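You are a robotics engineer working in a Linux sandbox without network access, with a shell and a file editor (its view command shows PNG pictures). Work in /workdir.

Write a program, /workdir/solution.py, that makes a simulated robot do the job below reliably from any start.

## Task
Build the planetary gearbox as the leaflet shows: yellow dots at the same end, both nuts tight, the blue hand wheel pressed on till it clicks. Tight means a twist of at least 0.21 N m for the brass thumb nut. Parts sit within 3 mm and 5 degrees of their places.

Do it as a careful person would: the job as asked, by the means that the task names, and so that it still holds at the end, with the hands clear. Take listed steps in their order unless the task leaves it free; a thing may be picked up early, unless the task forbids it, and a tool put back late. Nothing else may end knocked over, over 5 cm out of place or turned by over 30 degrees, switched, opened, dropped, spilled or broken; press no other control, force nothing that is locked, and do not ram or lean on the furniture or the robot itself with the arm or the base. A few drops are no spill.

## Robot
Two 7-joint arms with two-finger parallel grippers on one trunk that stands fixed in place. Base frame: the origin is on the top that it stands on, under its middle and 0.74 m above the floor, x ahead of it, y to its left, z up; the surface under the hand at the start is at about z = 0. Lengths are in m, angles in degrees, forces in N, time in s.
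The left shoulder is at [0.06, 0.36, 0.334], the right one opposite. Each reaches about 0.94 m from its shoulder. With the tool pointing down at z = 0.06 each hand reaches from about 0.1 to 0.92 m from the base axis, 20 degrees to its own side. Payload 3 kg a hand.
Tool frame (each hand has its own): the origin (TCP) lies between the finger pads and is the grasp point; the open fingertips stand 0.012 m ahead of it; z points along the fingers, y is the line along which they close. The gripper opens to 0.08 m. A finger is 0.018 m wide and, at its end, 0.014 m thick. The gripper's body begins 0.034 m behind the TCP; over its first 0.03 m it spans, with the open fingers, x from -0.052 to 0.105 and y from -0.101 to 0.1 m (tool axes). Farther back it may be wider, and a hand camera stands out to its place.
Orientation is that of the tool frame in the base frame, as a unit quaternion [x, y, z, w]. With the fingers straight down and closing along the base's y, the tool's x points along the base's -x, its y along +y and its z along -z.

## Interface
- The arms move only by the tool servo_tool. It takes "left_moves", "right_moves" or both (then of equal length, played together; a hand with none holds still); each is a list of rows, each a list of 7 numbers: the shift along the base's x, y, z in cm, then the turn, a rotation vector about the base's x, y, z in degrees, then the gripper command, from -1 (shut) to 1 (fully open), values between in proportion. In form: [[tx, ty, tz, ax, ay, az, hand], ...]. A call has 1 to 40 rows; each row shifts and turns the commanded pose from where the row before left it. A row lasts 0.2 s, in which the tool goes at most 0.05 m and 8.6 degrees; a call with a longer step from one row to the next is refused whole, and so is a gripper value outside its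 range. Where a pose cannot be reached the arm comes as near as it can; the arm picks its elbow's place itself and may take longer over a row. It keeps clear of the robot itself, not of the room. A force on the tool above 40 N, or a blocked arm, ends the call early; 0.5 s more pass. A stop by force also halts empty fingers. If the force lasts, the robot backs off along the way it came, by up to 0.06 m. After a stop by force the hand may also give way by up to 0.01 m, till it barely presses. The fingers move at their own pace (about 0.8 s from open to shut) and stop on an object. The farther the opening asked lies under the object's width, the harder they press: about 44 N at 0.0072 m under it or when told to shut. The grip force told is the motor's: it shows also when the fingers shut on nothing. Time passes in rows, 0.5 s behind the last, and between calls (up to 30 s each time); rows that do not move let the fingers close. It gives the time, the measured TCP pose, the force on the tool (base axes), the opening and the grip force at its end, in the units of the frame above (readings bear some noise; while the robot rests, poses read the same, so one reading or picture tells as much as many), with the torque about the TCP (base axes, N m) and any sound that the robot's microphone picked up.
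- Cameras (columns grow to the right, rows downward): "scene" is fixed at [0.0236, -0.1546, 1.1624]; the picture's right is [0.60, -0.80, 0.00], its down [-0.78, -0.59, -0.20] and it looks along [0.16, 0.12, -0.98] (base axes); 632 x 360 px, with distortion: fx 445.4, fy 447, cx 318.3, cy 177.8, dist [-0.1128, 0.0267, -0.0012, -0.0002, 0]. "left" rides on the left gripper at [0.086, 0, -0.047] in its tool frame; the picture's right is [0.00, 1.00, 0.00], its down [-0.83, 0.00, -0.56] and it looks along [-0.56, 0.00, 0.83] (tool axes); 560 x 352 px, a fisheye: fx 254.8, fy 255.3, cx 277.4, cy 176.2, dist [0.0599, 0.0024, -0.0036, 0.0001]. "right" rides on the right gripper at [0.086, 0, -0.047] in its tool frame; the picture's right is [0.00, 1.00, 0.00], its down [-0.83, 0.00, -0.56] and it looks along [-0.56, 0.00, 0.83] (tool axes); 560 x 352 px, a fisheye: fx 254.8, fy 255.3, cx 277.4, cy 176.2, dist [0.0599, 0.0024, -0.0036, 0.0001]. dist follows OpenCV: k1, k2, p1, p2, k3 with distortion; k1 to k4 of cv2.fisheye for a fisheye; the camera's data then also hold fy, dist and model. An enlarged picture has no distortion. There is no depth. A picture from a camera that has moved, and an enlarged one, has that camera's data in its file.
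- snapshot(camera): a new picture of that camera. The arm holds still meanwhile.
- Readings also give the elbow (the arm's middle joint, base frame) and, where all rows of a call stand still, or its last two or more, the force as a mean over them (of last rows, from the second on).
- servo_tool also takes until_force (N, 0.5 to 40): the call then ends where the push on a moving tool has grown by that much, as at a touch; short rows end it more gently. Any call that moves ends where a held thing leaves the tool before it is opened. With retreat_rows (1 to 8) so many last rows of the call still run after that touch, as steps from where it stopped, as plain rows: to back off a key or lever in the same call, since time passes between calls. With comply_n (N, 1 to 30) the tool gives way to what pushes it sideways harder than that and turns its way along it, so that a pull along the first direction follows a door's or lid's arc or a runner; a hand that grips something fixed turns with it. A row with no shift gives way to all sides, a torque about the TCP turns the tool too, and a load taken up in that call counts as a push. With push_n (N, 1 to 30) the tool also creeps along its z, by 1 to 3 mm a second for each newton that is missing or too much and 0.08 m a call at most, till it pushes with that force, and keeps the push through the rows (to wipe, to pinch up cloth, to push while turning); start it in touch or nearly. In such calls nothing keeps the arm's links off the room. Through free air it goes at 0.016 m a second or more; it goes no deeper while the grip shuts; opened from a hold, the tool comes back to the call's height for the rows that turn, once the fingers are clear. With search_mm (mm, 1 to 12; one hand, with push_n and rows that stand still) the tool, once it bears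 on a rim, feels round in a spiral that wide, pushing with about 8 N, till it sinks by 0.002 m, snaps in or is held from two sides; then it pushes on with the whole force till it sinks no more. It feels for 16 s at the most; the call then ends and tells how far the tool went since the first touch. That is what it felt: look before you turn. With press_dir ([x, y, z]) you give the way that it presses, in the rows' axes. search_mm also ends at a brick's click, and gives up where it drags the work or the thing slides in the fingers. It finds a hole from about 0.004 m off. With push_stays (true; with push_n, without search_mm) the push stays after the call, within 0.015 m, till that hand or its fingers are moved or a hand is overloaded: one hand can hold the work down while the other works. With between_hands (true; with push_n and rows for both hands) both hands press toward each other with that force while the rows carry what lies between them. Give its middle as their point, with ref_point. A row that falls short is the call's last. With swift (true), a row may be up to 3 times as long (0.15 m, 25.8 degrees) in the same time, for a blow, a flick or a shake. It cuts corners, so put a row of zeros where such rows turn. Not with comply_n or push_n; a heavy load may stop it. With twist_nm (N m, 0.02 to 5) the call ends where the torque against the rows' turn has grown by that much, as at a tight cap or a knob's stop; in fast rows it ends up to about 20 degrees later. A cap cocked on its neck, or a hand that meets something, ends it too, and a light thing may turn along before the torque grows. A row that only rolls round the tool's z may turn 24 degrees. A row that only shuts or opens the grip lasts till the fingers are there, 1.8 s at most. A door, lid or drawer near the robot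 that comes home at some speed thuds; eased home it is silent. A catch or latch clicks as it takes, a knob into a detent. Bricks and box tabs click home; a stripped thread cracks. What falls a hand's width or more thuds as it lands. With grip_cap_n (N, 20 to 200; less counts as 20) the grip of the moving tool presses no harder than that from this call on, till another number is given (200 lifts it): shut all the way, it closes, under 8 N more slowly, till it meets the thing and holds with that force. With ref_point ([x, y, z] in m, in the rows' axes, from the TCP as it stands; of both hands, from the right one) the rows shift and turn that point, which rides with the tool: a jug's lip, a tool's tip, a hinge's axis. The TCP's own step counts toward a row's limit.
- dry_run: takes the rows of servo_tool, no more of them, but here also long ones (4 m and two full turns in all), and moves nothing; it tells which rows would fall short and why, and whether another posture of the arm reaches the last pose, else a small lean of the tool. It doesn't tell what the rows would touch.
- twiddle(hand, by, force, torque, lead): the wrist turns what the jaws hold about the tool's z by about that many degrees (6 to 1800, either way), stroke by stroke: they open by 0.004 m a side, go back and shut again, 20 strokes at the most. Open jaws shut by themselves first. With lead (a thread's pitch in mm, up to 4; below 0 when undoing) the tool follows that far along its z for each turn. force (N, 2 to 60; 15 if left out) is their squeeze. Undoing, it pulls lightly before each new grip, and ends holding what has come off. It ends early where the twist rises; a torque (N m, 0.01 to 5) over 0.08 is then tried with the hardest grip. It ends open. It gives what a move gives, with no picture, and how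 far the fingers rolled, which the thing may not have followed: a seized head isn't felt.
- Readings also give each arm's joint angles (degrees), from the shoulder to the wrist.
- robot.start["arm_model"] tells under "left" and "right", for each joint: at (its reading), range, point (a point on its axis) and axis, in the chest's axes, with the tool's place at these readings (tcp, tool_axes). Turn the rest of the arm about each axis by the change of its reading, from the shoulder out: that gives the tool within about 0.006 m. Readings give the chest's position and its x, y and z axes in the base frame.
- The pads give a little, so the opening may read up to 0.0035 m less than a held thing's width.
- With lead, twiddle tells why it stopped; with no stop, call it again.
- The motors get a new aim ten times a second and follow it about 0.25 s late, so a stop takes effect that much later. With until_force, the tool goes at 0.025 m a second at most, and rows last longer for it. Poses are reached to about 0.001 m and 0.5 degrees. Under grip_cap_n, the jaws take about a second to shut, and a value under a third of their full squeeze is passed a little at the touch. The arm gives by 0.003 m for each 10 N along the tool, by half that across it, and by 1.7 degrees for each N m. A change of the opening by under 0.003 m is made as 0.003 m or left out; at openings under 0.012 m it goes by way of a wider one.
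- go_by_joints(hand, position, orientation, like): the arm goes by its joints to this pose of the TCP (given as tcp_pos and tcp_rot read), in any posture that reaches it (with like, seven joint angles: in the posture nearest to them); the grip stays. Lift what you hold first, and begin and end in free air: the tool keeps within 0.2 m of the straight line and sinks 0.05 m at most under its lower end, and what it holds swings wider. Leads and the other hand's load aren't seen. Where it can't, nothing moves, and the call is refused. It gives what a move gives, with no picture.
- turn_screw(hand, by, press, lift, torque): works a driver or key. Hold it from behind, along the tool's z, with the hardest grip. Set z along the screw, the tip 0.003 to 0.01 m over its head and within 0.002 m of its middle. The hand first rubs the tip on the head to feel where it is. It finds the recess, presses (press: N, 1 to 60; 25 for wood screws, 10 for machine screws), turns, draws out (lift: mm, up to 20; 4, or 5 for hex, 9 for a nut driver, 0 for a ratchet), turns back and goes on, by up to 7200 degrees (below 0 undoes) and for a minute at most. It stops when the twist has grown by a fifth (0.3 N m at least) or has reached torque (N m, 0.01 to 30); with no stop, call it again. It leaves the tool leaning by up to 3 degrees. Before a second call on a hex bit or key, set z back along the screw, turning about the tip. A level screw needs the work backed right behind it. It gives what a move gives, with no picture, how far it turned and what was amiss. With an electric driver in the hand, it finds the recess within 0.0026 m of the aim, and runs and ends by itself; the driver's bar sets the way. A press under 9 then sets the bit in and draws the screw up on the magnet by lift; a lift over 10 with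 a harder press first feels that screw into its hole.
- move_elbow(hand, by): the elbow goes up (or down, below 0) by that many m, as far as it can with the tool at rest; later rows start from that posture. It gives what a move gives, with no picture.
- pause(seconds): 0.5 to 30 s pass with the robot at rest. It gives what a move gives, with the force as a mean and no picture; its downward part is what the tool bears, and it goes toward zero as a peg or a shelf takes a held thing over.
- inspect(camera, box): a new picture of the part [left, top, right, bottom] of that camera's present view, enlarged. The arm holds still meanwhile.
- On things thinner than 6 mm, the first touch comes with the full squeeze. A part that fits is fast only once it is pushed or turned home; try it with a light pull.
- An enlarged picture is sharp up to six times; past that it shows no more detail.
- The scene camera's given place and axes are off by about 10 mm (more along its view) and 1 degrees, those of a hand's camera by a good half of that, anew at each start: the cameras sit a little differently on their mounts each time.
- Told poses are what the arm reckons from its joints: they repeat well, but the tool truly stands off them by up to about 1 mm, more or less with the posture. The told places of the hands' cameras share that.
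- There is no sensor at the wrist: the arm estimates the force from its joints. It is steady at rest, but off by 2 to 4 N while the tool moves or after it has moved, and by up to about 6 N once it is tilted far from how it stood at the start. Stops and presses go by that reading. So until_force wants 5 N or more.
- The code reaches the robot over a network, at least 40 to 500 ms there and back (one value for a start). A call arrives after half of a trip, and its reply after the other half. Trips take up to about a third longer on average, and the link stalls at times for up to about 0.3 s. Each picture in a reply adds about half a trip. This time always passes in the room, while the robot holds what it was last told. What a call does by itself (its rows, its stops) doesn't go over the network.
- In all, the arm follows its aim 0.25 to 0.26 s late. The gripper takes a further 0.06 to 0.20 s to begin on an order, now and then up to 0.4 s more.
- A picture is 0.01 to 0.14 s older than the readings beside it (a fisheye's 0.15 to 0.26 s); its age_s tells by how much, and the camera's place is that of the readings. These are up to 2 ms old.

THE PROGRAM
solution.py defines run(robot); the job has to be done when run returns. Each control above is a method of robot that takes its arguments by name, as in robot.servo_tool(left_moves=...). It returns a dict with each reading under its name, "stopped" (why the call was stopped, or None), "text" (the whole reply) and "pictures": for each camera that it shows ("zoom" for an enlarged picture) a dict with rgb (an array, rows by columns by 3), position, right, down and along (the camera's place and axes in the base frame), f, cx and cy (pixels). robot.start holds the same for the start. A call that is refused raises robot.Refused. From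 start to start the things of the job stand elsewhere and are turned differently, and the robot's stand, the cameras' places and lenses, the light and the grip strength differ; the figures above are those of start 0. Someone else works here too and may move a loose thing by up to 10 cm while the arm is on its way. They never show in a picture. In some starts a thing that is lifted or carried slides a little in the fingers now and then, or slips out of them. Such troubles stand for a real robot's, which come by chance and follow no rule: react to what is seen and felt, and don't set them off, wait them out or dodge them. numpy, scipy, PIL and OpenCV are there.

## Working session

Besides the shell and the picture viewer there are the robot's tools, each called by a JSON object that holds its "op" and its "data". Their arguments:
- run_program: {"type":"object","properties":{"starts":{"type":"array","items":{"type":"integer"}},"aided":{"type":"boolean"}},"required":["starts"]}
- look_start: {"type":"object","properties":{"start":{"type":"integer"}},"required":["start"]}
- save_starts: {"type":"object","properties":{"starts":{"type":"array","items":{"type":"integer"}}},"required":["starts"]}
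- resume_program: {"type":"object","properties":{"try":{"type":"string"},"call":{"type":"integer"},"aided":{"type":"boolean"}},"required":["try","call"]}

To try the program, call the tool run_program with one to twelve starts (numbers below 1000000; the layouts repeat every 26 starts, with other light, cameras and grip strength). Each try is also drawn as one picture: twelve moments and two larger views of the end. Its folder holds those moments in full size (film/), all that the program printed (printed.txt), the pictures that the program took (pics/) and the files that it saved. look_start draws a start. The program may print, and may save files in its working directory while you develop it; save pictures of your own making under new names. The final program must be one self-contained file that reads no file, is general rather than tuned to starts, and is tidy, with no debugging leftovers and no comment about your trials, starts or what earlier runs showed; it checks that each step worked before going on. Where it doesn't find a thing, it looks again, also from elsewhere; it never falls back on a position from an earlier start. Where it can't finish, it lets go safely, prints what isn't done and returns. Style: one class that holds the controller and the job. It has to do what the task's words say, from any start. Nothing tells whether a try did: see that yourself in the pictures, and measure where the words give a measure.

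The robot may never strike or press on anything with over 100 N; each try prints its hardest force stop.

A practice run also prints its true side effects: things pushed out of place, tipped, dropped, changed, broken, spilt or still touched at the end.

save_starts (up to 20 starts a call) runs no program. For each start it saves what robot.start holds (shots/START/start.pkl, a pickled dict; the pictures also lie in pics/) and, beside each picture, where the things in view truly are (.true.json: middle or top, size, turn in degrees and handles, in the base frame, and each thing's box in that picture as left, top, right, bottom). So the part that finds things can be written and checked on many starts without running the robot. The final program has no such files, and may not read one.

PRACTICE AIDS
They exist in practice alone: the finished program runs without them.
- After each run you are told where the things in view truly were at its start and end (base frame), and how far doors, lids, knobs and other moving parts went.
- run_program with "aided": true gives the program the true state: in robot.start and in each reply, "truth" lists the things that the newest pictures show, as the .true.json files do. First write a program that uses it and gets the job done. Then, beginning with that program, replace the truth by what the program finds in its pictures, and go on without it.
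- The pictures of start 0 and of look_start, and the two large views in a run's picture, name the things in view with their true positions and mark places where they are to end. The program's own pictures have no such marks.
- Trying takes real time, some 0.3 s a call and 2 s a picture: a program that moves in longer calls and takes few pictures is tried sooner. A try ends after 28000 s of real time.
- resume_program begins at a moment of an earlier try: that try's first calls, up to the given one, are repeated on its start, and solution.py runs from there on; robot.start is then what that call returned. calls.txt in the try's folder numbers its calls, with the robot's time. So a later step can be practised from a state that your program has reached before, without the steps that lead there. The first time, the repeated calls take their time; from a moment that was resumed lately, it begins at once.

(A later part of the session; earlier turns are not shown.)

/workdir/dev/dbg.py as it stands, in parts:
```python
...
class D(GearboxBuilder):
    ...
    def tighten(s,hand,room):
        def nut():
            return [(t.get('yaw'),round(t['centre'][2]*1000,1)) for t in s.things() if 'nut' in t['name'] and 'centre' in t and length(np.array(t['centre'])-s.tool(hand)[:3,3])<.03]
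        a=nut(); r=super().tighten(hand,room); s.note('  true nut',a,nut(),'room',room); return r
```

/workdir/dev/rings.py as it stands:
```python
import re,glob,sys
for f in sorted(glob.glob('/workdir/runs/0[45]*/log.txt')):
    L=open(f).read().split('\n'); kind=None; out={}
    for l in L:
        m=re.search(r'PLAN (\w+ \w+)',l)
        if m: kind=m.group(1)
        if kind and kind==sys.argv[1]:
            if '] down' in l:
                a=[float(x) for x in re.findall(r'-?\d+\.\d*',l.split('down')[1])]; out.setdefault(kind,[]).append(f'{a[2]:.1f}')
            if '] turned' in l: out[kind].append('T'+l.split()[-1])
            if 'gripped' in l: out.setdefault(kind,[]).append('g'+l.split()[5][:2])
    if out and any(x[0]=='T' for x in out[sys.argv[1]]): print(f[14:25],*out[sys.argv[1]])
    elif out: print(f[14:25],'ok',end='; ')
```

```bash
cd /workdir; for s in 96 86 95 81; do echo "== $s"; grep -B5 -A9 "LOST" runs/057_start$s/log.txt | cut -c1-165; done
```

```text
== 96
[91 160s 191r] at grip [-0.37  0.13  0.4 ] None
[92 161s 192r] gripped 13.9 23.0 [0.5, 0.6, 0.0]
[93 163s 194r] station 3.25 10.0 [ 32.  71.  71.  77. -67.  77. -61.]
[94 163s 196r]   stop: stopped (left hand): the held thing left the tool; the commanded pose is now the measured one
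[94 163s 196r]   TRUTH new sun gear [ 330. -149.   10.] [0.027, 0.027, 0.019] tcp [ 322.7 -176.2   96.9]
[94 165s 196r] LOST 0.0
[110 190s 217r] examined sun gear [ 330.28 -147.67    0.  ] 3 (np.float64(0.6110063642555144), array([ 330.28, -147.67,    9.5 ]), np.float64(0.0), np.float64(-0.0))
[110 190s 222r] PLAN sun gear left 4.42 False [ 330.28 -147.67] [ 56.  25.   6. 122.  -4.  33.   1.]
[115 205s 232r] close sun gear [ 0.15 -0.4   0.  ] 0.73
[118 208s 234r] at grip [-0.33  0.28 -0.2 ] None
[119 209s 235r] gripped 14.2 22.9 [0.5, 0.6, 0.7]
[120 212s 238r] station 3.38 10.0 [ 30.  82.  84.  77. -81.  86. -39.]
[124 218s 245r]   true load [-0.41 -0.15 -8.6 ] [27. 27. 19.] {'yaw': 95.0, 'tilt': 0, 'foot_top_z': [0.125, 0.144]}
[125 218s 246r] in hand 0 [-0.93  0.64 -0.19  0.14  0.16  0.  ] 0.76
[125 218s 246r] in hand 1 [-1.39  1.01 -0.54  0.24  0.27  0.  ] 0.77
--
[162 290s 350r] at grip [-0.09  0.   -0.02] None
[163 292s 350r] gripped 17.1 22.9 [0.4, -0.9, 0.4]
[164 293s 353r] station 2.07 0.0 [ 28.  71.  70.  82. -56.  63. -47.]
[165 293s 354r]   stop: stopped (left hand): the held thing left the tool; the commanded pose is now the measured one
[165 293s 354r]   TRUTH new planet gear [183. -69.  10.] [0.033, 0.033, 0.019] tcp [ 172.3 -104.5  103.4]
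[165 295s 354r] LOST 0.0
[181 319s 376r] examined planet gear [182.56 -68.56   0.  ] 3 (np.float64(0.6227843193203493), array([182.56, -68.56,   9.5 ]), np.float64(0.0), np.float64(-0.0))
[181 319s 399r] PLAN planet gear left 4.87 False [182.56 -68.56] [  56.   13.   15.  140.   12.   39. -145.]
[187 353s 414r] close planet gear [-0.03 -0.51  0.  ] 0.92
[189 353s 415r]   TRUTH new planet gear [190. -13.  10.] [0.033, 0.033, 0.019] tcp [183.2 -69.5  56.1]
[190 356s 416r] at grip [-0.04 -0.53 -0.32] None
[191 358s 417r] gripped 0.0 18.4 [0.7, 0.2, 0.7]
[193 361s 437r] PLAN planet gear left 4.6 False [182.54 -69.07] [  55.   13.   17.  139.    7.   41. -151.]
[196 379s 445r] close planet gear [10.64  8.01 -0.  ] 0.02
[212 406s 466r] examined planet gear [189.77 -12.72   0.  ] 3 (np.float64(0.5623009506690212), array([190.02, -12.08,   9.5 ]), np.float64(0.0), np.float64(-0.0))
== 86
[424 748s 914r] at grip [ 0.32 -0.08  0.15] None
[425 750s 915r] gripped 33.6 33.8 [-0.8, -1.1, -1.7]
[427 752s 925r]   stop: stopped (right hand): the held thing left the tool; the commanded pose is now the measured one
[427 752s 925r]   SOUND heard thud
[427 752s 925r]   TRUTH new ball bearing [ 681. -550.   18.] [0.035, 0.034, 0.011] tcp [ 613.  -530.2  176.5]
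[427 758s 925r] LOST 0.0
[428 758s 927r]   TRUTH new ball bearing [ 732. -548.   17.] [0.035, 0.034, 0.011] tcp [ 611.5 -528.5  172.3]
[446 790s 957r] examined ball bearing [ 521.27 -461.84   -0.  ] 3 (np.float64(0.17967422599916685), array([ 513.61, -456.92,   17.5 ]), np.float64(90.0), np.float64(
[459 818s 982r] examined ball bearing [ 213.96 -562.99    0.  ] 3 (np.float64(0.21666497464403506), array([ 219.52, -569.26,   17.5 ]), np.float64(90.0), np.float64(
[463 842s 1015r] examined ball bearing [ 637.35 -457.85    0.  ] 0 []
[463 842s 1015r] examined ball bearing [ 664.84 -460.32   -0.  ] 0 []
[463 842s 1015r] examined ball bearing [ 711.33 -464.4     0.  ] 0 []
[475 892s 1091r] examined ball bearing [ 322.89 -220.11   14.  ] 3 (np.float64(0.15734213887096835), array([ 316.72, -210.04,   31.5 ]), np.float64(90.0), np.float64
[484 910s 1107r] examined ball bearing [ 278.83 -211.51   14.  ] 3 (np.float64(0.26084019489377497), array([ 272.52, -209.66,   31.5 ]), np.float64(90.0), np.float64
[493 932s 1125r] examined ball bearing [ 339.23 -205.33   -0.  ] 3 (np.float64(0.2231210469249039), array([ 341.13, -204.6 ,   17.5 ]), np.float64(90.0), np.float64(
== 95
[211 421s 488r] close pin bridge [ 0.35 -0.05  0.  ] 0.77
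[214 426s 491r] at grip [-0.04 -0.55 -0.7 ] None
[215 428s 492r] gripped 63.7 26.7 [-1.3, -1.3, 1.6]
[216 428s 494r]   stop: stopped in row 5 (left hand): the held thing left the tool; the commanded pose is now the measu
[216 428s 494r]   TRUTH new pin bridge [401.  30.  13.] [0.155, 0.063, 0.026] tcp [423.4  34.8  93.9]
[216 430s 494r] LOST 0.02
[221 438s 506r] PLAN pin bridge left 1.84 False [400.46  33.73] [ 43.  14.   1. 143.  -1.  23.   9.]
[224 445s 511r] close pin bridge [-0.08  0.08  0.  ] 0.72
[227 450s 514r] at grip [ 0.22 -0.51 -0.6 ] None
[228 452s 516r] gripped 64.0 26.7 [0.3, 0.6, 0.6]
[229 454s 517r] station 1.5 0.0 [ 56.  12.   9. 136.  -3.  32.  13.]
[232 458s 520r]   true load [ -2.33  -2.31 -13.02] [155.  63.  26.] {'yaw': -97.0, 'tilt': 0, 'foot_top_z': [0.125, 0.151]}
[233 458s 521r] in hand 0 [ 0.1   0.05  0.49  0.37 -0.35 -0.18] 0.61
[233 458s 521r] in hand 1 [ 1.17  0.61  0.02  0.52 -0.37 -0.19] 0.53
[233 458s 522r] in hand 2 [ 1.54  1.54 -1.42  0.05  0.57  0.4 ] 0.24
--
[287 563s 640r] PLAN planet gear right 13.07 True [94.61 -4.44] [ 55.  14.   9. 145.  48.  66.  21.]
[290 570s 644r] close planet gear [-0.46  0.6   0.  ] 0.78
[293 574s 647r] at grip [0.31 0.28 0.24] None
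[294 576s 648r] gripped 16.4 27.7 [0.5, -0.5, 1.3]
[295 576s 650r]   stop: stopped in row 3 (right hand): the held thing left the tool; the commanded pose is now the meas
[295 577s 650r] LOST 0.0
[317 616s 682r] examined planet gear [96.21 -4.23  0.  ] 3 (np.float64(0.581881475549011), array([96.21, -4.23,  9.5 ]), np.float64(0.0), np.float64(-0.0))
[317 616s 688r] PLAN planet gear right 12.95 True [96.21 -4.23] [ 41.  15.  22. 145.  45.  64.  23.]
[323 633s 699r] close planet gear [0.03 1.16 0.  ] 0.73
[326 637s 701r] at grip [-0.07 -0.08 -0.26] None
[327 639s 702r] gripped 16.4 27.7 [-0.8, -0.9, 2.9]
[332 647s 716r]   TRUTH new planet gear [400. -30.  35.] [0.033, 0.033, 0.019] tcp [403.6 -24.9  51.3]
[333 648s 720r]   stop: stopped in row 15 (right hand): the force on the tool changed by as much as was asked; the comm
[333 648s 720r]   TRUTH new planet gear [400. -30.  10.] [0.033, 0.033, 0.019] tcp [403.6 -25.   25.7]
[335 657s 725r] PLAN planet gear left 1.12 False [400. -30.] [ 44.  18.   5. 134.  -3.  28.  15.]
--
[411 796s 908r] close spacer sleeve [0.04 0.44 0.  ] 0.97
[414 800s 910r] at grip [-0.54 -0.13  0.08] None
[415 802s 911r] gripped 16.4 26.6 [-1.2, -1.6, 1.6]
[416 802s 912r]   stop: stopped in row 5 (left hand): the held thing left the tool; the commanded pose is now the measu
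[416 802s 912r]   TRUTH new spacer sleeve [ 231. -423.    9.] [0.018, 0.017, 0.025] tcp [ 254.2 -426.3  108.3]
[416 804s 912r] LOST 0.0
[435 860s 968r] examined spacer sleeve [ 232.75 -422.27    0.  ] 3 (np.float64(0.5950928166109206), array([ 232.75, -422.27,    8.8 ]), np.float64(90.0), np.float64(
[435 860s 969r] RIGHTING left 3.6 150.0 130.0 10.0
[441 876s 980r] close fallen spacer sleeve [-1.01 -0.01  0.  ] 0.47
[444 881s 982r] at grip [ 0.25  0.31 -0.29] None
[445 882s 983r] gripped 17.1 27.4 [-1.1, -1.3, 2.1]
[451 894s 1003r]   stop: stopped in row 15 (left hand): the force on the tool changed by as much as was asked; the comma
[451 894s 1003r]   TRUTH new spacer sleeve [ 370. -119.   14.] [0.018, 0.017, 0.025] tcp [ 376.3 -115.    18. ]
[467 952s 1080r] examined spacer sleeve [ 372.62 -116.18    0.  ] 3 (np.float64(0.6632784532304679), array([ 372.62, -116.87,   12.7 ]), np.float64(0.0), np.float64(
[467 952s 1082r] PLAN spacer sleeve right 2.86 False [ 372.62 -116.87] [ 32.   3.   6. 157.  -1.  20.  13.]
== 81
[485 861s 1103r] PLAN bearing bridge left 3.48 False [318.52 -91.23] [ 60.  19.   1. 133.  -0.  27.   3.]
[488 870s 1110r] close bearing bridge [-1.25 -0.73 -0.  ] 0.95
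[491 874s 1113r] at grip [-0.08  0.46 -0.1 ] None
[492 875s 1115r] gripped 46.9 29.5 [-1.1, 0.5, 1.6]
[493 875s 1116r]   stop: stopped in row 5 (left hand): the held thing left the tool; the commanded pose is now the measu
[493 877s 1116r] LOST 0.0
[500 888s 1126r] PLAN bearing bridge left 3.47 False [317.14 -93.61] [ 54.  20.   6. 133.  -4.  27.  11.]
[505 899s 1135r] close bearing bridge [-0.74 -0.59  0.  ] 0.94
[508 903s 1137r] at grip [ 0.4 -0.  -0.1] None
[509 905s 1139r] gripped 46.6 29.7 [-0.2, -0.4, 1.0]
[510 906s 1140r] station 2.76 0.0 [  17.   35.   66.  130.  -47.   45. -131.]
[515 917s 1153r]   true load [ 3.81  1.35 -3.21] [155.  47.   8.] {'yaw': -100.0, 'tilt': 0, 'foot_top_z': [0.124, 0.133]}
[516 917s 1155r] in hand 0 [ 0.41 -0.08 -0.21 -0.72  0.41 -0.25] 0.77
[516 917s 1155r] in hand 1 [ 0.4  -0.15 -0.28 -0.71  0.43 -0.25] 0.76
[516 917s 1155r] in hand 2 [ 0.17 -0.91 -1.26 -0.41 -0.79  0.72] 0.68
--
[971 1977s 3559r] PLAN hand wheel left 2.28 False [423.67  68.02] [ 32.  13.   6. 144.  -3.  23.  37.]
[976 1986s 3567r] close hand wheel [-0.31  0.23 -0.  ] 0.78
[979 1989s 3570r] at grip [ 0.23 -0.45 -0.2 ] None
[980 1991s 3572r] gripped 37.7 29.8 [1.3, -0.8, 0.8]
[981 1991s 3573r]   stop: stopped in row 5 (left hand): the held thing left the tool; the commanded pose is now the measu
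[981 1992s 3573r] LOST 0.01
[995 2014s 3595r] examined hand wheel [424.49  69.09   0.  ] 3 (np.float64(0.6578810683485962), array([424.49,  69.09,   9.5 ]), np.float64(0.0), np.float64(-0.0))
[995 2014s 3597r] PLAN hand wheel left 2.22 False [424.49  69.09] [ 37.  13.   1. 144.  -1.  23. -15.]
[998 2020s 3602r] close hand wheel [ 0.12 -0.43 -0.  ] 0.76
[1001 2023s 3604r] at grip [0.19 0.54 0.4 ] None
[1002 2025s 3605r] gripped 37.7 29.6 [0.3, 0.1, 2.0]
[1003 2027s 3608r] station 1.82 0.0 [ 24.  27.  59. 130. -37.  41. -25.]
[1007 2032s 3616r] in hand 0 [ 0.1   0.11  0.1   0.07 -0.1   0.  ] 0.72
[1008 2032s 3618r] base [-0.64 -0.87  0.21  0.04 -0.02 -0.4 ] 1.0
[1008 2032s 3618r] turns [0.] 0
```

```bash
cd /workdir; sed -n '/PLAN ball bearing/,$p' runs/057_start86/log.txt | cut -c1-150 | head -50; sed -n 140,330p src/d_survey.py
```

```text
[415 733s 904r] PLAN ball bearing right 14.05 True [ 633.11 -487.91] [-36.  31.  14. 116.  54.  49.  47.]
[421 744s 912r] close ball bearing [-0.14  0.14  0.  ] 0.81
[424 748s 914r] at grip [ 0.32 -0.08  0.15] None
[425 750s 915r] gripped 33.6 33.8 [-0.8, -1.1, -1.7]
[427 752s 925r]   stop: stopped (right hand): the held thing left the tool; the commanded pose is now the measured one
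[427 752s 925r]   SOUND heard thud
[427 752s 925r]   TRUTH new ball bearing [ 681. -550.   18.] [0.035, 0.034, 0.011] tcp [ 613.  -530.2  176.5]
[427 758s 925r] LOST 0.0
[428 758s 927r]   TRUTH new ball bearing [ 732. -548.   17.] [0.035, 0.034, 0.011] tcp [ 611.5 -528.5  172.3]
[446 790s 957r] examined ball bearing [ 521.27 -461.84   -0.  ] 3 (np.float64(0.17967422599916685), array([ 513.61, -456.92,   17.5 ]), np.float64(90.
[459 818s 982r] examined ball bearing [ 213.96 -562.99    0.  ] 3 (np.float64(0.21666497464403506), array([ 219.52, -569.26,   17.5 ]), np.float64(90.
[463 842s 1015r] examined ball bearing [ 637.35 -457.85    0.  ] 0 []
[463 842s 1015r] examined ball bearing [ 664.84 -460.32   -0.  ] 0 []
[463 842s 1015r] examined ball bearing [ 711.33 -464.4     0.  ] 0 []
[475 892s 1091r] examined ball bearing [ 322.89 -220.11   14.  ] 3 (np.float64(0.15734213887096835), array([ 316.72, -210.04,   31.5 ]), np.float64(90
[484 910s 1107r] examined ball bearing [ 278.83 -211.51   14.  ] 3 (np.float64(0.26084019489377497), array([ 272.52, -209.66,   31.5 ]), np.float64(90
[493 932s 1125r] examined ball bearing [ 339.23 -205.33   -0.  ] 3 (np.float64(0.2231210469249039), array([ 341.13, -204.6 ,   17.5 ]), np.float64(90.
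[502 952s 1140r] examined ball bearing [ 312.35 -207.23   -0.  ] 3 (np.float64(0.1876910260016704), array([ 315.  , -205.26,   17.5 ]), np.float64(90.
[515 1006s 1206r] examined ball bearing [376.7  202.76  -0.  ] 3 (np.float64(0.24900973935331797), array([367.85, 204.03,  17.5 ]), np.float64(90.0), 
[526 1029s 1225r] examined ball bearing [ 252.79 -243.96   -0.  ] 3 (np.float64(0.22688824136063965), array([ 262.1, -236.5,   17.5]), np.float64(90.0
[542 1074s 1276r] examined ball bearing [370.85 324.26   0.  ] 3 (np.float64(0.2859928067924836), array([379.31, 328.12,  17.5 ]), np.float64(90.0), n
[551 1093s 1293r] examined ball bearing [368.36 348.12  -0.  ] 3 (np.float64(0.28526942644383313), array([379.81, 348.92,  17.5 ]), np.float64(90.0), 
[560 1110s 1309r] examined ball bearing [301.47 269.38  -0.  ] 3 (np.float64(0.3917258007467348), array([302.52, 260.57,  17.5 ]), np.float64(90.0), n
[569 1128s 1325r] examined ball bearing [332.54 297.69  -0.  ] 3 (np.float64(0.3736304140008345), array([328.82, 295.58,  17.5 ]), np.float64(90.0), n
[580 1162s 1368r] examined ball bearing [149.31 311.85  -0.  ] 2 (np.float64(0.11572972596196116), array([140.03, 309.08,  17.5 ]), np.float64(90.0), 
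[582 1170s 1372r] examined ball bearing [ 13.5  261.78  -0.  ] 0 []
[594 1200s 1401r] examined ball bearing [ 248.81 -464.54   -0.  ] 3 (np.float64(0.15256657396267895), array([ 246.52, -457.95,   17.5 ]), np.float64(9
[603 1218s 1418r] examined ball bearing [ 348.27 -455.99    0.  ] 3 (np.float64(0.06523757452142437), array([ 343.8 , -448.99,   17.5 ]), np.float64(9
[608 1245s 1450r] examined ball bearing [ 73.5  441.78  -0.  ] 0 []
[617 1261s 1463r] examined ball bearing [346.44 267.24  -0.  ] 3 (np.float64(0.2694796698863966), array([340.15, 268.21,  17.5 ]), np.float64(90.0), n
[618 1266s 1466r] examined ball bearing [103.23 423.51  -0.  ] 0 []
[618 1266s 1466r] examined ball bearing [ 73.65 278.39   0.  ] 0 []
[632 1313s 1527r] examined ball bearing [ 579.22 -459.12   -0.  ] 3 (np.float64(0.15799336780960382), array([ 576.77, -450.6 ,   17.5 ]), np.float64(9
[635 1321s 1532r] examined ball bearing [600.93 -23.21  -0.  ] 0 []
[647 1338s 1546r] examined ball bearing [583.81  52.16   0.  ] 3 (np.float64(0.0042337406253488965), array([577.98,  59.81,  17.5 ]), np.float64(90.0)
[661 1388s 1599r] examined ball bearing [ 374.94 -228.87   -0.  ] 3 (np.float64(0.2742269597761177), array([ 374.19, -225.56,   17.5 ]), np.float64(90
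[674 1409s 1614r] examined ball bearing [548.77 -13.01   0.  ] 3 (np.float64(0.3235593195276318), array([554.71, -23.76,  17.5 ]), np.float64(90.0), n
[683 1424s 1625r] examined ball bearing [518.73 -17.68  -0.  ] 3 (np.float64(0.40472783647008664), array([523.68, -26.59,  17.5 ]), np.float64(90.0), 
[684 1429s 1627r] examined ball bearing [719.41  75.23  -0.  ] 0 []
[693 1440s 1636r] examined ball bearing [600.54  11.73  -0.  ] 3 (np.float64(0.06743384188448308), array([600.73,   0.6 ,   5.5 ]), np.float64(0.0), n
[707 1495s 1697r] examined ball bearing [ 294.98 -401.47   -0.  ] 3 (np.float64(0.33204287894596346), array([ 303.01, -398.14,   17.5 ]), np.float64(9
[708 1501s 1699r] examined ball bearing [ 604.41 -454.6    -0.  ] 0 []
[720 1535s 1730r] examined ball bearing [276.   309.12   0.  ] 3 (np.float64(0.5102780114217733), array([267.86, 307.1 ,  17.5 ]), np.float64(90.0), n
[720 1535s 1731r] RIGHTING right 23.62 150.0 180.0 80.15
[725 1548s 1737r] close fallen ball bearing [-13.68   9.94  -0.  ] 0.57
[731 1577s 1767r] examined ball bearing [ 79.65 438.84  -0.  ] 0 []
[740 1593s 1779r] examined ball bearing [300.01 265.78  -0.  ] 3 (np.float64(0.3979774149006263), array([293.62, 259.71,  17.5 ]), np.float64(90.0), n
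[749 1612s 1792r] examined ball bearing [354.22 262.31   0.  ] 3 (np.float64(0.2953108806918897), array([345.89, 267.59,  17.5 ]), np.float64(90.0), n
[750 1616s 1795r] examined ball bearing [ 96.96 415.74  -0.  ] 0 []
[762 1665s 1850r] examined ball bearing [357.39 194.39   0.  ] 3 (np.float64(0.3768962575345651), array([352.04, 191.68,  17.5 ]), np.float64(90.0), n

    def explained(self, margin):
        """The cells of the map at or near a known part or the robot's feet."""
        feet = [(*arm.shoulder[:2], 0.11, 0, 0) for arm in self.arms.values()] + [(0, 0, 0.09, 0, 0)]
        cells = np.zeros(MAP_SHAPE, np.uint8)
        for x, y, radius, _, _ in np.r_[self.columns(), feet]:
            row, column = np.round(([x, y] - MAP_CORNER) / MAP_CELL).astype(int).tolist()
            cv2.circle(cells, (column, row), int((radius + margin) / MAP_CELL), 1, -1)
        return cells > 0

    def map_clutter(self):
        """Distances to the other things on the bench: low ones in front, and leaflets that lean back."""
        taken = ndimage.binary_opening(~self.bare & ~self.explained(0.018) & (MAP_X > 0.12), iterations=3)
        labels = ndimage.label(taken)[0]
        taken = (taken & (np.bincount(labels.ravel()) > 1500)[labels])[::2, ::2]
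        cell = 2 * MAP_CELL
        heights = np.minimum(0.065, 2.5 * cell * ndimage.distance_transform_edt(taken))
        for row in range(int(0.46 / cell), len(taken)):
            before = ndimage.maximum_filter1d(heights[row - 1], 1 if row % 3 else 3)
            heights[row] = taken[row] * np.minimum(before + LEAFLET_SLOPE * cell, 0.28)
        heights[int(0.46 / cell):] -= 0.015
        self.clutter = ndimage.distance_transform_edt(heights[..., None] <= cell * np.arange(81) + 0.001, cell)

    # ------------------------------------------------------------ looking round

    def viewpoints(self, hand, point, distance, leans):
        """Free tool poses from which the camera faces a point, the steepest first."""
        lean, yaw = lattice(leans, sorted(np.arange(-180, 180, 20), key=abs)).T
        poses = pointing_down([0, 0, 0], yaw, lean)
        poses = shifted(poses, point - carry(poses @ self.arms[hand].mount, np.array([[0, 0.1 * -distance, distance]]))[:, 0])
        return poses[np.minimum(*self.hand_gap(hand, poses, 0.08, self.columns())) > 0.03]

    def go_to_one(self, hand, poses, among):
        """Goes to whichever of the first few reachable poses suits the arm best."""
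        options = []
        for pose in poses:
            found = self.posture(hand, [pose])
            if found and self.travel_gap(hand, found[1])[0] > 0.02:
                options.append((found[0] + 0.02 * len(options), found[1]))
            if len(options) >= among:
                break
        for _, joints in sorted(options, key=lambda option: option[0])[:3]:
            if self.travel(hand, joints):
                return not self.servo(hand, self.still(hand, 1))
        return False

    def views_from(self, hand, poses, centre, radius):
        """Hands out views of a ball of space one by one, each from the tool pose most unlike those before."""
        novelty = np.full(len(poses), 9.0)
        while self.go_to_one(hand, poses[np.argsort(-novelty, kind='stable')[:np.sum(novelty > 0.1)]], 3):
            view = self.look(hand, centre, radius)
            novelty = np.minimum(novelty, length((poses - view.tool)[:, :3, :3].reshape(-1, 9)))
            yield view

    def wide_view(self, hands, place, shuffled=False):
        """A view of the table round a place, by the first hand that gets there, or None."""
        point = np.array([*place[:2], 0.0])
        for hand, distance in [(hand, distance) for distance in (0.37, 0.28) for hand in hands]:
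            self.park(self.other(hand))
            self.arms[hand].opening = 0.0 if self.arms[hand].load else 0.08
            poses = self.viewpoints(hand, point, distance, (34, 20, 6, -8))
            if self.go_to_one(hand, self.random.permutation(poses) if shuffled else poses, 3 if shuffled else 12):
                return self.look(hand, point, 0.61 * distance)
        return None

    @staticmethod
    def hands_for(place):
        return HANDS if place[1] > -0.05 else HANDS[::-1]

    def doubtful_places(self):
        """Places worth another look: things not made out, then table not seen, then anywhere."""
        inside = (MAP_Y > self.wall_y + 0.03) & (MAP_Y < 0.5) & (MAP_X > 0.04) & (MAP_X < self.wall_x - 0.04)
        unknown = ndimage.binary_opening(~self.bare & ~self.explained(0.018) & inside, iterations=3)
        labels, count = ndimage.label(unknown)
        sizes = np.bincount(labels.ravel())
        places = [MAP_POINTS[labels == k].mean(0) for k in range(1, count + 1) if sizes[k] < 6000]
        unseen = ndimage.distance_transform_edt(unknown & ~self.seen)
        while unseen.max() > 6:
            places.append(MAP_POINTS[np.unravel_index(unseen.argmax(), MAP_SHAPE)])
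            unseen[length(MAP_POINTS - places[-1]) < 0.15] = 0
        return places + list(self.random.permutation(lattice((0.2, 0.45), np.arange(self.wall_y + 0.15, 0.4, 0.2), [0])))

    def look_again(self, enough, first=()):
        """Takes further views of the table, and hands them out one by one, till there is enough."""
        visited = []
        while not enough() and len(visited) < 16:
            fresh = [place for place in [*first, *self.doubtful_places()]
                     if all(length(place - old) > 0.06 for old in visited)]
            if not fresh:
                return
            visited.append(fresh[0])
            view = self.wide_view(self.hands_for(fresh[0]), fresh[0], shuffled=len(visited) > 1)
            if view:
                yield view

    def look_round(self, part):
        """Takes another view of the table round a part, to know better how much room there is."""
        view = self.wide_view(self.hands_for(part.pose[:3, 3]), part.pose[:3, 3], shuffled=True)
        if view:
            self.map_table(view)
            self.map_clutter()

    def look_over_table(self):
        """Takes wide views with both cameras, as they are told to sit."""
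        for hand in HANDS:
            for place in SURVEY[hand]:
                view = self.wide_view([hand], place) if place[1] > self.wall_y - 0.03 else None
                if view:
                    self.views.append(view)
                    self.map_table(view)

    def find_base(self, near=()):
        """Finds the base in the wide views or, when it has been moved, in new ones near its old place."""
        sightings = [base for view in ([] if near else self.views)
                     for base in self.spot(view, self.table_in(view)[1], ['base'])]
        for view in self.look_again(lambda: sightings, near):
            self.views.append(view)
            sightings += self.spot(view, self.map_table(view), ['base'])
        if not sightings:
            raise Stuck('the base was not found')
        self.base = max(sightings, key=lambda base: base.score).pose
        self.note('base found', self.base[:3, 3] * 1000, yaw_of(self.base))

    def find_parts(self):
        """Reads the views again with the measured cameras, and looks further for what they lack."""
        self.seen[:], self.bare[:] = False, False
        self.take_stock([part for view in self.views for part in self.spot(view, self.map_table(view))])
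        for view in self.look_again(lambda: not self.missing()):
            self.take_stock(self.spot(view, self.map_table(view), self.missing()))
        self.map_clutter()

    def shot(self, view, pose, widths):
        """The base's pose in a camera's axes, fitted from a guess."""
        for width in widths:
            fit = self.refine(view, 'base', pose, (0.02, 0.02, 0.02, 3, 3, 5), width=width)
            pose = fit.pose
        spread = inverse(fit.weight + np.eye(6)) + np.diag([0.0004] * 3 + [0.002] * 3) ** 2
        return SimpleNamespace(view=view, base=inverse(self.camera(view)) @ pose, support=fit.support,
                               weight=np.linalg.cholesky(inverse(spread)).T)

    def shots_of_base(self, hand):
        """Shots of the base from unlike tool poses."""
        centre = self.base[:3, 3] + [0, 0, 0.02]
        self.park(self.other(hand))
        shots = []
        for view in islice(self.views_from(hand, self.viewpoints(hand, centre, 0.25, (0, 28, -14)), centre, 0.125), 8):
            pose = self.search([view], 'base', self.base @ upright([0, 0, 0], np.arange(-6, 7, 1.5)), 0.035, 1.5 * MM).pose
            shot = self.shot(view, pose, (6 * MM, 2 * MM))
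            if shot.support > 0.5:
                shots.append(shot)
            if len(shots) == 5:
                break
        return shots

    def agree(self, hand, shots):
        """Sets the camera's mount and the base's pose that suit some shots best, and tells how far each is off."""
        arm, base = self.arms[hand], self.base

        def misses(x):
            mount = nudged(arm.told_mount, x[:6])
            return np.concatenate([x / [0.01, 0.01, 0.01, 0.02, 0.02, 0.02, 0.05, 0.05, 0.0001, 0.001, 0.001, 0.2]]
                                  + [shot.weight @ difference(shot.view.tool @ mount @ shot.base, nudged(base, x[6:]))
                                     for shot in shots])

        fit = least_squares(misses, np.zeros(12), x_scale=0.001, loss='soft_l1')
        arm.mount, self.base = nudged(arm.told_mount, fit.x[:6]), on_table(nudged(base, fit.x[6:]))
        off = np.abs(fit.fun[12:]).reshape(-1, 6).max(1)
        self.note('calib', hand, (fit.x[:6] * 1000).round(1), np.array([shot.support for shot in shots]), off.round(1))
        return off

    def settle(self, hand, shots):
        """Fits each shot again from what all of them say, and tells whether enough of them agree."""
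        for _ in range(2):
            self.agree(hand, shots)
            shots = [self.shot(shot.view, self.base, (1.5 * MM,)) for shot in shots]
        while len(shots) > 3:
            off = self.agree(hand, shots)
            if off.max() < 4:
                return True
            shots.pop(off.argmax())
        return False

    def calibrate(self, hand):
        """Measures how a camera sits on its hand, from views of the base."""
        for attempt in range(4):
            shots = self.shots_of_base(hand)
            if len(shots) > 3 and self.settle(hand, shots):
                return
            self.arms[hand].mount = self.arms[hand].told_mount
            self.find_base([self.base[:3, 3]])
        raise Stuck(f'the {hand} camera could not be measured')
```

View /workdir/runs/057_start86/film.png

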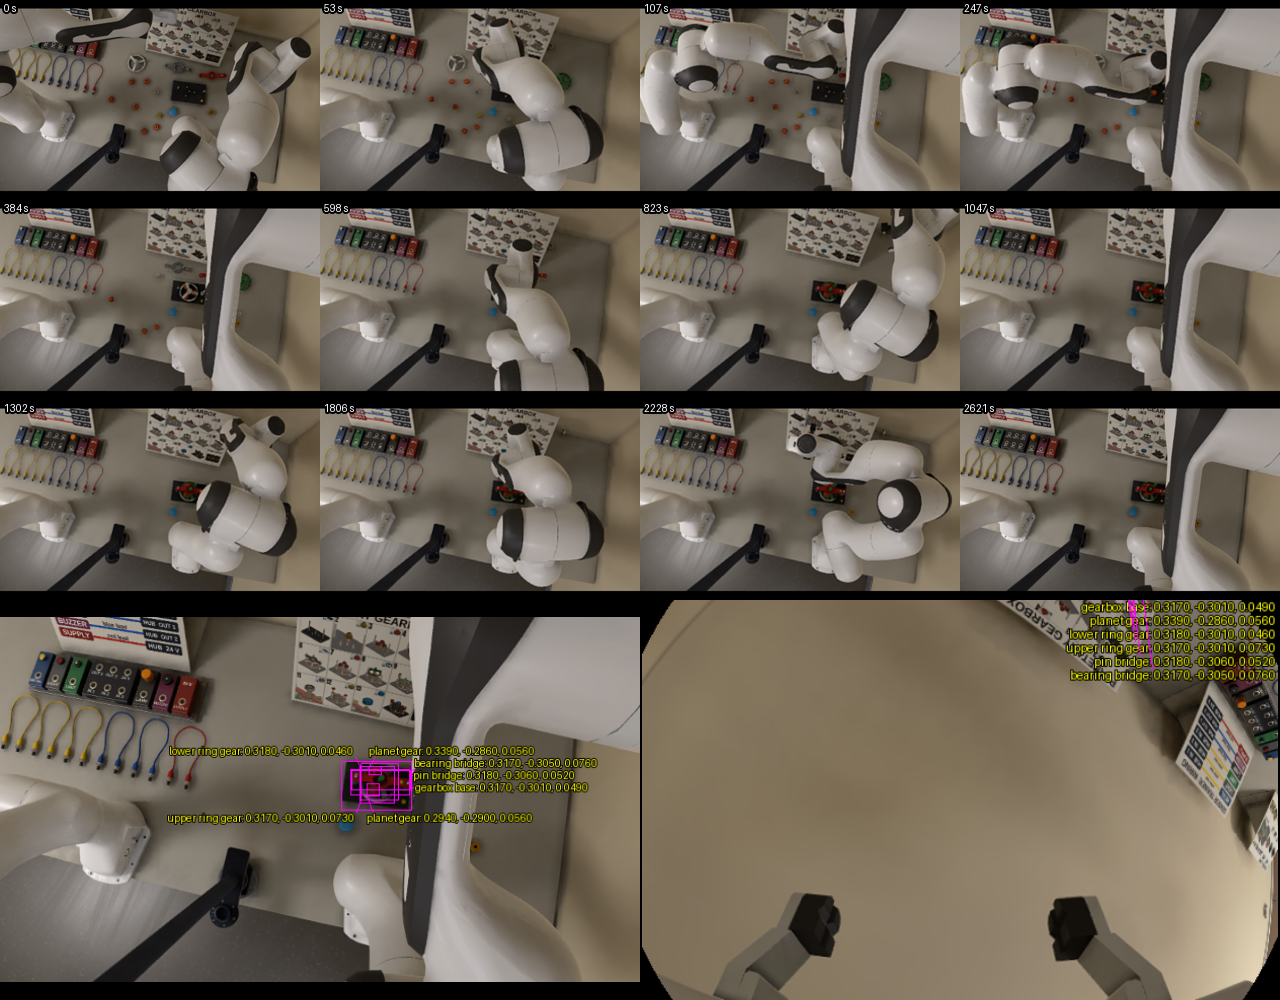

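```bash
cd /workdir; for s in 99 96 95 81 97; do echo "== $s"; grep -E "  twist|true nut|swing" runs/057_start$s/log.txt | sed 's/^\[[^]]*\] *//; s/room.*//; s/true nut//; s/twist [-0-9.]* /T/' | tr '\n' ' ' | sed 's/swing/\nswing/g' | cut -c1-900; echo; done; python3 dev/rings.py "lower ring" | tr ';' '\n' | grep 057; grep -h -A7 "mesh" runs/057*/log.txt | grep -E "mesh|down" | awk '/mesh/{printf "\n%s",$0} /down/{sub(/.*down \[/,""); split($0,a," "); printf " h=%s",a[3]}' | cut -c1-130; echo; grep -h examined runs/05[34]*/log.txt runs/057_start{95,96,81}/log.txt | sed 's/.*examined //; s/np.float64//g' | cut -c1-70
```

```text
== 99

swing -154.0 110.0 2304.0 T0.13  [] []  T0.16  [] []  T0.19  [] []  T0.17  [] []  T0.16  [] []  T0.08  [] []  T0.19  [] []  T0.15  [] []  T0.3  [] []  T0.11  [] []  T0.17  [] []  T0.31  [] []  T0.3  [] []  
swing -162.0 102.0 2275.2 T0.28  [] []  T0.22  [] []  T0.51  [] []  T0.35  [] []  

== 96

swing -162.0 102.0 2304.0 T-0.01  [] []  T0.15  [] []  T0.01  [] []  T0.18  [] []  T0.15  [] []  T0.19  [] []  T0.06  [] []  T0.08  [] []  T0.06  [] []  T0.09  [] []  T0.27  [] []  T0.13  [] []  T0.15  [] []  T0.08  [] []  T0.27  [] []  T0.1  [] []  T0.18  [] []  T0.24  [] []  T0.2  [] []  T0.32  [] []  T0.19  [] []  T0.11  [] []  T0.23  [] []  
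swing -162.0 102.0 0.0 T0.29  [] []  T0.12  [] []  T-0.06  [] []  T0.32  [] []  T0.34  [] []  
swing -60.0 68.0 2304.0 T-0.02  [] []  T0.11  [] []  T0.1  [] []  T0.16  [] []  T0.22  [] []  T0.21  [] []  T0.28  [] []  T0.13  [] []  T0.33  [] []  T0.37  [] []  

== 95

swing -152.0 112.0 2217.6 T-0.08  [] []  T0.01  [] []  T0.15  [] []  T0.07  [] []  T0.0  [] []  T0.06  [] []  T-0.04  [] []  T-0.04  [] []  T0.04  [] []  T0.13  [] []  T0.06  [] []  T0.01  [] []  T-0.02  [] []  T0.03  [] []  T0.11  [] []  T0.21  [] []  T0.05  [] []  T0.15  [] []  T0.1  [] []  T0.12  [] []  
swing -154.0 110.0 0.0 T0.07  [] []  T0.05  [] []  T0.04  [] []  T0.13  [] []  T0.06  [] []  T0.14  [] []  T0.16  [] []  T0.13  [] []  T0.16  [] []  T0.11  [] []  T0.16  [] []  T0.1  [] []  T0.17  [] []  T0.13  [] []  T0.2  [] []  T0.2  [] []  T0.14  [] []  T0.22  [] []  T0.13  [] []  
swing -150.0 114.0 0.0 T0.23  [] []  T0.19  [] []  T0.15  [] []  T0.28  [] []  T0.28  [] []  
swing -140.0 124.0 2304.0 T0.07  [] []  T0.17  [] []  T0.08  [] []  T0.17  [] []  T0.2  [] []  T0.12  [] []  T0.15  [] []  T0.16  [] []  T0.12  [] []  T0.19  [] []  T0.14  [] []  T0.15  [] []  T0.16  [] []  T0.18  [] []  T0.15  [] []  T0.21  [] []  T0.11  [] []  T0.17  [] []  T0.18  [] []  T0.19  [] []  T0.23  [] []  T0.23  [] []  

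== 81

swing -24.0 20.0 2304.0 T0.06  [] []  T0.14  [] []  T0.04  [] []  T0.08  [] []  T0.05  [] []  T0.08  [] []  T0.13  [] []  T0.09  [] []  T-0.01  [] []  T-0.09  [] []  T0.08  [] []  T0.06  [] []  T0.04  [] []  T-0.01  [] []  T0.13  [] []  T0.11  [] []  T0.05  [] []  T0.02  [] []  T0.17  [] []  T0.23  [] []  T0.09  [] []  T-0.1  [] []  T0.14  [] []  T0.17  [] []  T0.21  [] []  T-0.14  [] []  T0.21  [] []  T0.14  [] []  
swing -44.0 40.0 59.82 T0.2  [] []  T0.23  [] []  T0.26  [] []  
swing -194.0 70.0 2304.0 T-0.06  [] []  T-0.01  [] []  T-0.09  [] []  T0.0  [] []  T0.07  [] []  T0.0  [] []  T0.09  [] []  T0.14  [] []  T0.06  [] []  T0.16  [] []  T0.16  [] []  T0.15  [] []  T0.19  [] []  T0.19  [] []  T0.08  [] []  T0.12  [] []  T0.17  [] []  T0.14  [] []  T0.14  [] []  T0.26  [] []  T0.12  [] []  T0.19  [] []  
swing -194.0 70.0 86.4 T0.1  [] []  T0.24  [] []  T0.03  [] []  T0.18  [] []  T0.11  [] []  T0.15  [] []  T0.16  [] []  T0.26  [] []  T0.14  [] []  T0.08  [] []  T0.11  [] []  T0.24  [] []  T0.31  [] []  

== 97

swing -168.0 96.0 2304.0 T0.29  [] []  T0.28  [] []  
swing -148.0 116.0 2304.0 T0.14  [] []  T0.1  [] []  T-0.04  [] []  T0.09  [] []  T0.09  [] []  T0.0  [] []  T0.17  [] []  T0.16  [] []  T0.16  [] []  T0.17  [] []  T0.18  [] []  T0.18  [] []  T0.15  [] []  T0.1  [] []  T0.23  [] []  T0.3  [] []  

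057_start81 ok
 057_start86 ok
 057_start95 ok
 057_start96 ok
 057_start97 ok
 057_start99 ok

[249 440s 550r] mesh -121.26 44.0 [-178.06 -130.87  -45.03] h=11.22 h=0.42
[426 760s 934r] mesh -133.25 21.0 [-178.69 -134.59  -66.43] h=11.82 h=3.12 h=0.22
[180 313s 381r] mesh 63.83 114.0 [-34.3   23.68  94.41] h=11.1 h=1.1
[344 599s 714r] mesh 74.71 52.0 [29.07 66.56 85.19] h=11.45 h=-0.25
[160 319s 381r] mesh 159.1 12.0 [ 152.86 -158.24  157.79] h=11.01 h=1.31 h=1.21
[374 719s 802r] mesh 130.55 17.5 [134.12  49.55 143.65] h=11.99 h=6.29 h=-0.11
[276 518s 593r] mesh 75.55 112.5 [98.91 85.49  2.22] h=10.67 h=0.67
[429 768s 901r] mesh -141.36 24.5 [-158.39 -130.01 -118.42] h=11.67 h=2.27 h=0.27
[200 400s 421r] mesh 71.26 49.0 [ 62.07 115.45  44.55] h=10.79 h=0.39
[349 708s 747r] mesh 66.5 5.5 [84.77 47.01 68.52] h=12.21 h=0.11
[176 340s 412r] mesh -39.83 106.0 [ 18.04 -72.57 -79.89] h=10.79 h=0.09
[326 598s 733r] mesh -159.94 118.5 [-111.61  -90.84  121.41] h=11.84 h=-0.06

spacer sleeve [ 193.84 -137.27    0.  ] 3 ((0.5902345152915269), array
spacer sleeve [371.3  -60.34   0.  ] 3 ((0.5287701364171), array([371.
spacer sleeve [372.92 -61.63   0.  ] 3 ((0.704642327195111), array([37
planet gear [129.09 119.99   0.  ] 3 ((0.6049283298945479), array([129
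sun gear [275.91 280.63   0.  ] 3 ((0.3902056443583366), array([275.97
sun gear [414.47 375.32   0.  ] 3 ((0.5418100733812057), array([414.47
sun gear [ 361.81 -272.31    0.  ] 3 ((0.3302580337175053), array([ 36
sun gear [ 400.4 -240.9    0. ] 3 ((0.5837638808216723), array([ 400.4
thumb nut [ 359.28 -274.25    0.  ] 3 ((0.6076289028556132), array([ 3
thumb nut [ 335.92 -263.81    0.  ] 3 ((0.6038055063977198), array([ 3
thumb nut [ 342.03 -266.35    0.  ] 3 ((0.745931618353187), array([ 34
hand wheel [373.86 106.83   0.  ] 3 ((0.751660835830979), array([374.6
hand wheel [ 259.61 -232.69    0.  ] 3 ((0.5647287568524627), array([ 
hand wheel [ 248.3  -238.91    0.  ] 3 ((0.679614827661268), array([ 2
planet gear [367.79 427.87   0.  ] 3 ((0.3149854202913079), array([371
planet gear [301.38 233.    -0.  ] 3 ((0.47805443069252496), array([30
planet gear [370.9   93.76   0.  ] 3 ((0.6132196542367893), array([370
thumb nut [274.29 277.59   0.  ] 3 ((0.63984940481022), array([274.52,
thumb nut [162.44 -39.4   -0.  ] 3 ((0.45948257026045425), array([165.
thumb nut [160.58 -28.9    0.  ] 3 ((0.7435997470947497), array([159.5
planet gear [150.06 116.79  -0.  ] 3 ((0.18837116785240302), array([14
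planet gear [102.36  70.7   -0.  ] 3 ((0.20789198204877318), array([11
planet gear [372.35 427.46   0.  ] 3 ((0.30356713743373687), array([37
planet gear [ 85.63 152.1   -0.  ] 2 ((0.206556453640002), array([ 74.
planet gear [138.46  67.2    0.  ] 3 ((0.19372747188885675), array([12
planet gear [96.21 -4.23  0.  ] 3 ((0.581881475549011), array([96.21, 
spacer sleeve [ 232.75 -422.27    0.  ] 3 ((0.5950928166109206), array
spacer sleeve [ 372.62 -116.18    0.  ] 3 ((0.6632784532304679), array
sun gear [ 330.28 -147.67    0.  ] 3 ((0.6110063642555144), array([ 33
planet gear [182.56 -68.56   0.  ] 3 ((0.6227843193203493), array([182
planet gear [189.77 -12.72   0.  ] 3 ((0.5623009506690212), array([190
hand wheel [424.49  69.09   0.  ] 3 ((0.6578810683485962), array([424.
```

```bash
cd /workdir; sed -n '/saved s16/,/saved s17/p' runs/057_start96/log.txt | grep -v "true nut" | cut -c1-170 | sed -n 8,34p; head -3 runs/057_start96/calls.txt; sed -n '640,700p' runs/057_start96/calls.txt | cut -c1-120; ls dev
```

```text
[571 1041s 1299r] base [ 0.12  0.25  0.02  0.   -0.08  0.21] 0.96
[571 1041s 1299r] turns [0.] 0
[573 1043s 1301r] above [ 0.04 -0.08 22.78  0.11  0.02 -0.16] [-1.1, 0.6, 1.9] [0.02, -0.27, 0.01] 27.0
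[574 1045s 1303r] down [-0.16  0.02 12.78  0.06  0.12 -0.17] [-0.7, 1.8, 1.5] [-0.07, -0.14, 0.25] 27.0
[575 1047s 1310r] down [-0.26 -0.18  9.38  0.11  0.02 -0.16] [-1.2, 2.0, 2.3] [-0.11, -0.16, 0.31] 27.0
[578 1050s 1317r] seated [-0.04  0.27  8.28 -0.35 -0.1   0.  ] 0.98
[578 1050s 1319r] screwing left 0.99 [ 40.  40.  38.  99. -31.  51. -15.]
[583 1061s 1327r] base [-0.1   0.3   0.12  0.   -0.04 -0.19] 0.84
[588 1067s 1337r] on nut [-0.    0.29  9.1  -0.07  0.09  0.07] [-1.7, 2.0, 5.8] [-0.04, -0.07, 0.14] 26.7
[588 1067s 1337r] swing -162.0 102.0 2304.0
[589 1069s 1351r] stroke 162 [  26.   57.   58.   96.  -56.   60. -165.] [ -0.    -0.51   8.4    0.07   0.46 161.88] [-1.6, -2.5, 1.3] [-0.2, -0.28, 0.07] 26.7
[593 1082s 1396r]   stop: stopped in row 4 (left hand): the torque grew by the amount asked; the commanded pose is now th
[593 1084s 1396r] stroke 488 [ 48.  41.  28.  99. -26.  46.  22.] [  0.3   -0.61   7.7   -0.05  -0.33 -40.02] [0.3, 0.5, 0.5] [-0.21, -0.09, 0.22] 27.0
[596 1091s 1418r]   twist -0.1 -0.01
[610 1143s 1561r]   stop: stopped in row 3 (left hand): the torque grew by the amount asked; the commanded pose is now th
[610 1144s 1561r] stroke 2177 [ 51.  41.  25.  99. -23.  45.  31.] [ -0.6   -0.11   2.7    0.09   0.07 -50.24] [0.2, 1.0, 0.1] [-0.09, -0.32, -0.07] 26.7
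[613 1153s 1580r]   twist 0.17 0.15
[613 1153s 1580r] stroke 2224 [ 52.  40.  24. 100. -22.  44.  34.] [ -0.1    0.59   0.8    0.07  -0.1  -54.5 ] [-0.1, 0.1, 0.8] [0.06, -0.07, 0.02] 34.2
[616 1160s 1594r]   twist 0.13 0.01
[618 1162s 1600r]   stop: stopped in row 3 (left hand): the torque grew by the amount asked; the commanded pose is now th
[618 1163s 1600r] stroke 2289 [ 56.  39.  18. 100. -17.  43.  63.] [  0.4    0.29  -0.3    0.08  -0.1  -85.91] [0.7, 2.8, 1.8] [-0.18, -0.08, 0.22] 27.3
[621 1170s 1618r]   twist 0.12 0.18
[621 1170s 1618r] stroke 2337 [ 52.  41.  24.  99. -22.  45.  34.] [ -0.5    0.39   1.5   -0.07   0.1  -53.73] [-1.1, -0.1, -1.0] [0.04, -0.26, -0.06] 34.2
[624 1178s 1634r]   twist 0.23 0.15
[624 1178s 1634r] stroke 2385 [ 52.  40.  23. 100. -21.  44.  34.] [ -0.4    0.29   0.8   -0.     0.   -54.24] [-0.3, 0.0, 0.5] [-0.12, -0.16, 0.08] 34.2
[627 1185s 1650r]   twist 0.16 0.19
[627 1185s 1650r] stroke 2433 [ 52.  40.  23. 100. -21.  44.  33.] [ -0.4    0.39   0.7   -0.02  -0.17 -53.73] [-0.3, 0.7, 0.4] [0.01, -0.02, -0.03] 34.2
1 1.1 s go_by_joints
2 3.6 s go_by_joints
3 6.7 s go_by_joints
640 1216.0 s servo_tool
641 1219.3 s servo_tool
642 1220.7 s servo_tool
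643 1223.1 s servo_tool
644 1226.5 s servo_tool
645 1228.0 s servo_tool
646 1230.6 s servo_tool
647 1234.0 s servo_tool
648 1235.3 s servo_tool
649 1237.9 s servo_tool
650 1241.3 s servo_tool
651 1242.6 s servo_tool
652 1245.0 s servo_tool
653 1248.4 s servo_tool
654 1249.7 s servo_tool
655 1252.3 s servo_tool
656 1255.7 s servo_tool
657 1257.1 s servo_tool
658 1259.8 s servo_tool
659 1263.2 s servo_tool
660 1264.6 s servo_tool
661 1266.9 s servo_tool
662 1270.3 s servo_tool
663 1271.7 s servo_tool
664 1273.9 s servo_tool
665 1277.3 s servo_tool
666 1278.7 s servo_tool
667 1281.2 s servo_tool
668 1284.6 s servo_tool
669 1286.0 s servo_tool
670 1288.7 s servo_tool
671 1292.1 s servo_tool
672 1293.5 s servo_tool
673 1296.2 s servo_tool
674 1299.6 s servo_tool
675 1300.9 s servo_tool
676 1304.1 s servo_tool
677 1307.4 s servo_tool
678 1309.2 s servo_tool
679 1311.6 s servo_tool
680 1313.2 s servo_tool
681 1314.6 s servo_tool
682 1314.6 s inspect
683 1319.6 s go_by_joints
684 1320.4 s servo_tool
685 1320.5 s inspect
686 1320.7 s dry_run
687 1321.5 s servo_tool
688 1323.8 s servo_tool
689 1325.0 s servo_tool
690 1326.0 s servo_tool
691 1327.6 s servo_tool
692 1331.0 s servo_tool
693 1334.3 s servo_tool
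694 1335.7 s servo_tool
695 1338.3 s servo_tool
696 1341.6 s servo_tool
697 1343.0 s servo_tool
698 1345.6 s servo_tool
699 1349.1 s servo_tool
700 1350.4 s servo_tool
__pycache__
ba0.py
ba1.py
ba2.py
ba3.py
caltest.py
camL0.npy
camR0.npy
dbg.py
driver.py
e_handle_old.py
ed.py
exp_put.py
fall.py
gb.py
geo.py
geo2.py
inhand.py
job.py
kin.py
lib.py
m.png
m2.png
m3.png
map_s17_4.png
map_s17_6.png
meas.py
mon.sh
mon.txt
montage.py
off.py
p1.txt
p2.txt
p3.txt
phase.py
planall.py
plantest.py
pr.py
release.py
release_out.py
righttest.py
rings.py
stats.py
sum.sh
sups.py
t1.py
t2.py
t3.py
t4.py
t5.py
tiptest.py
top.py
why.py
```

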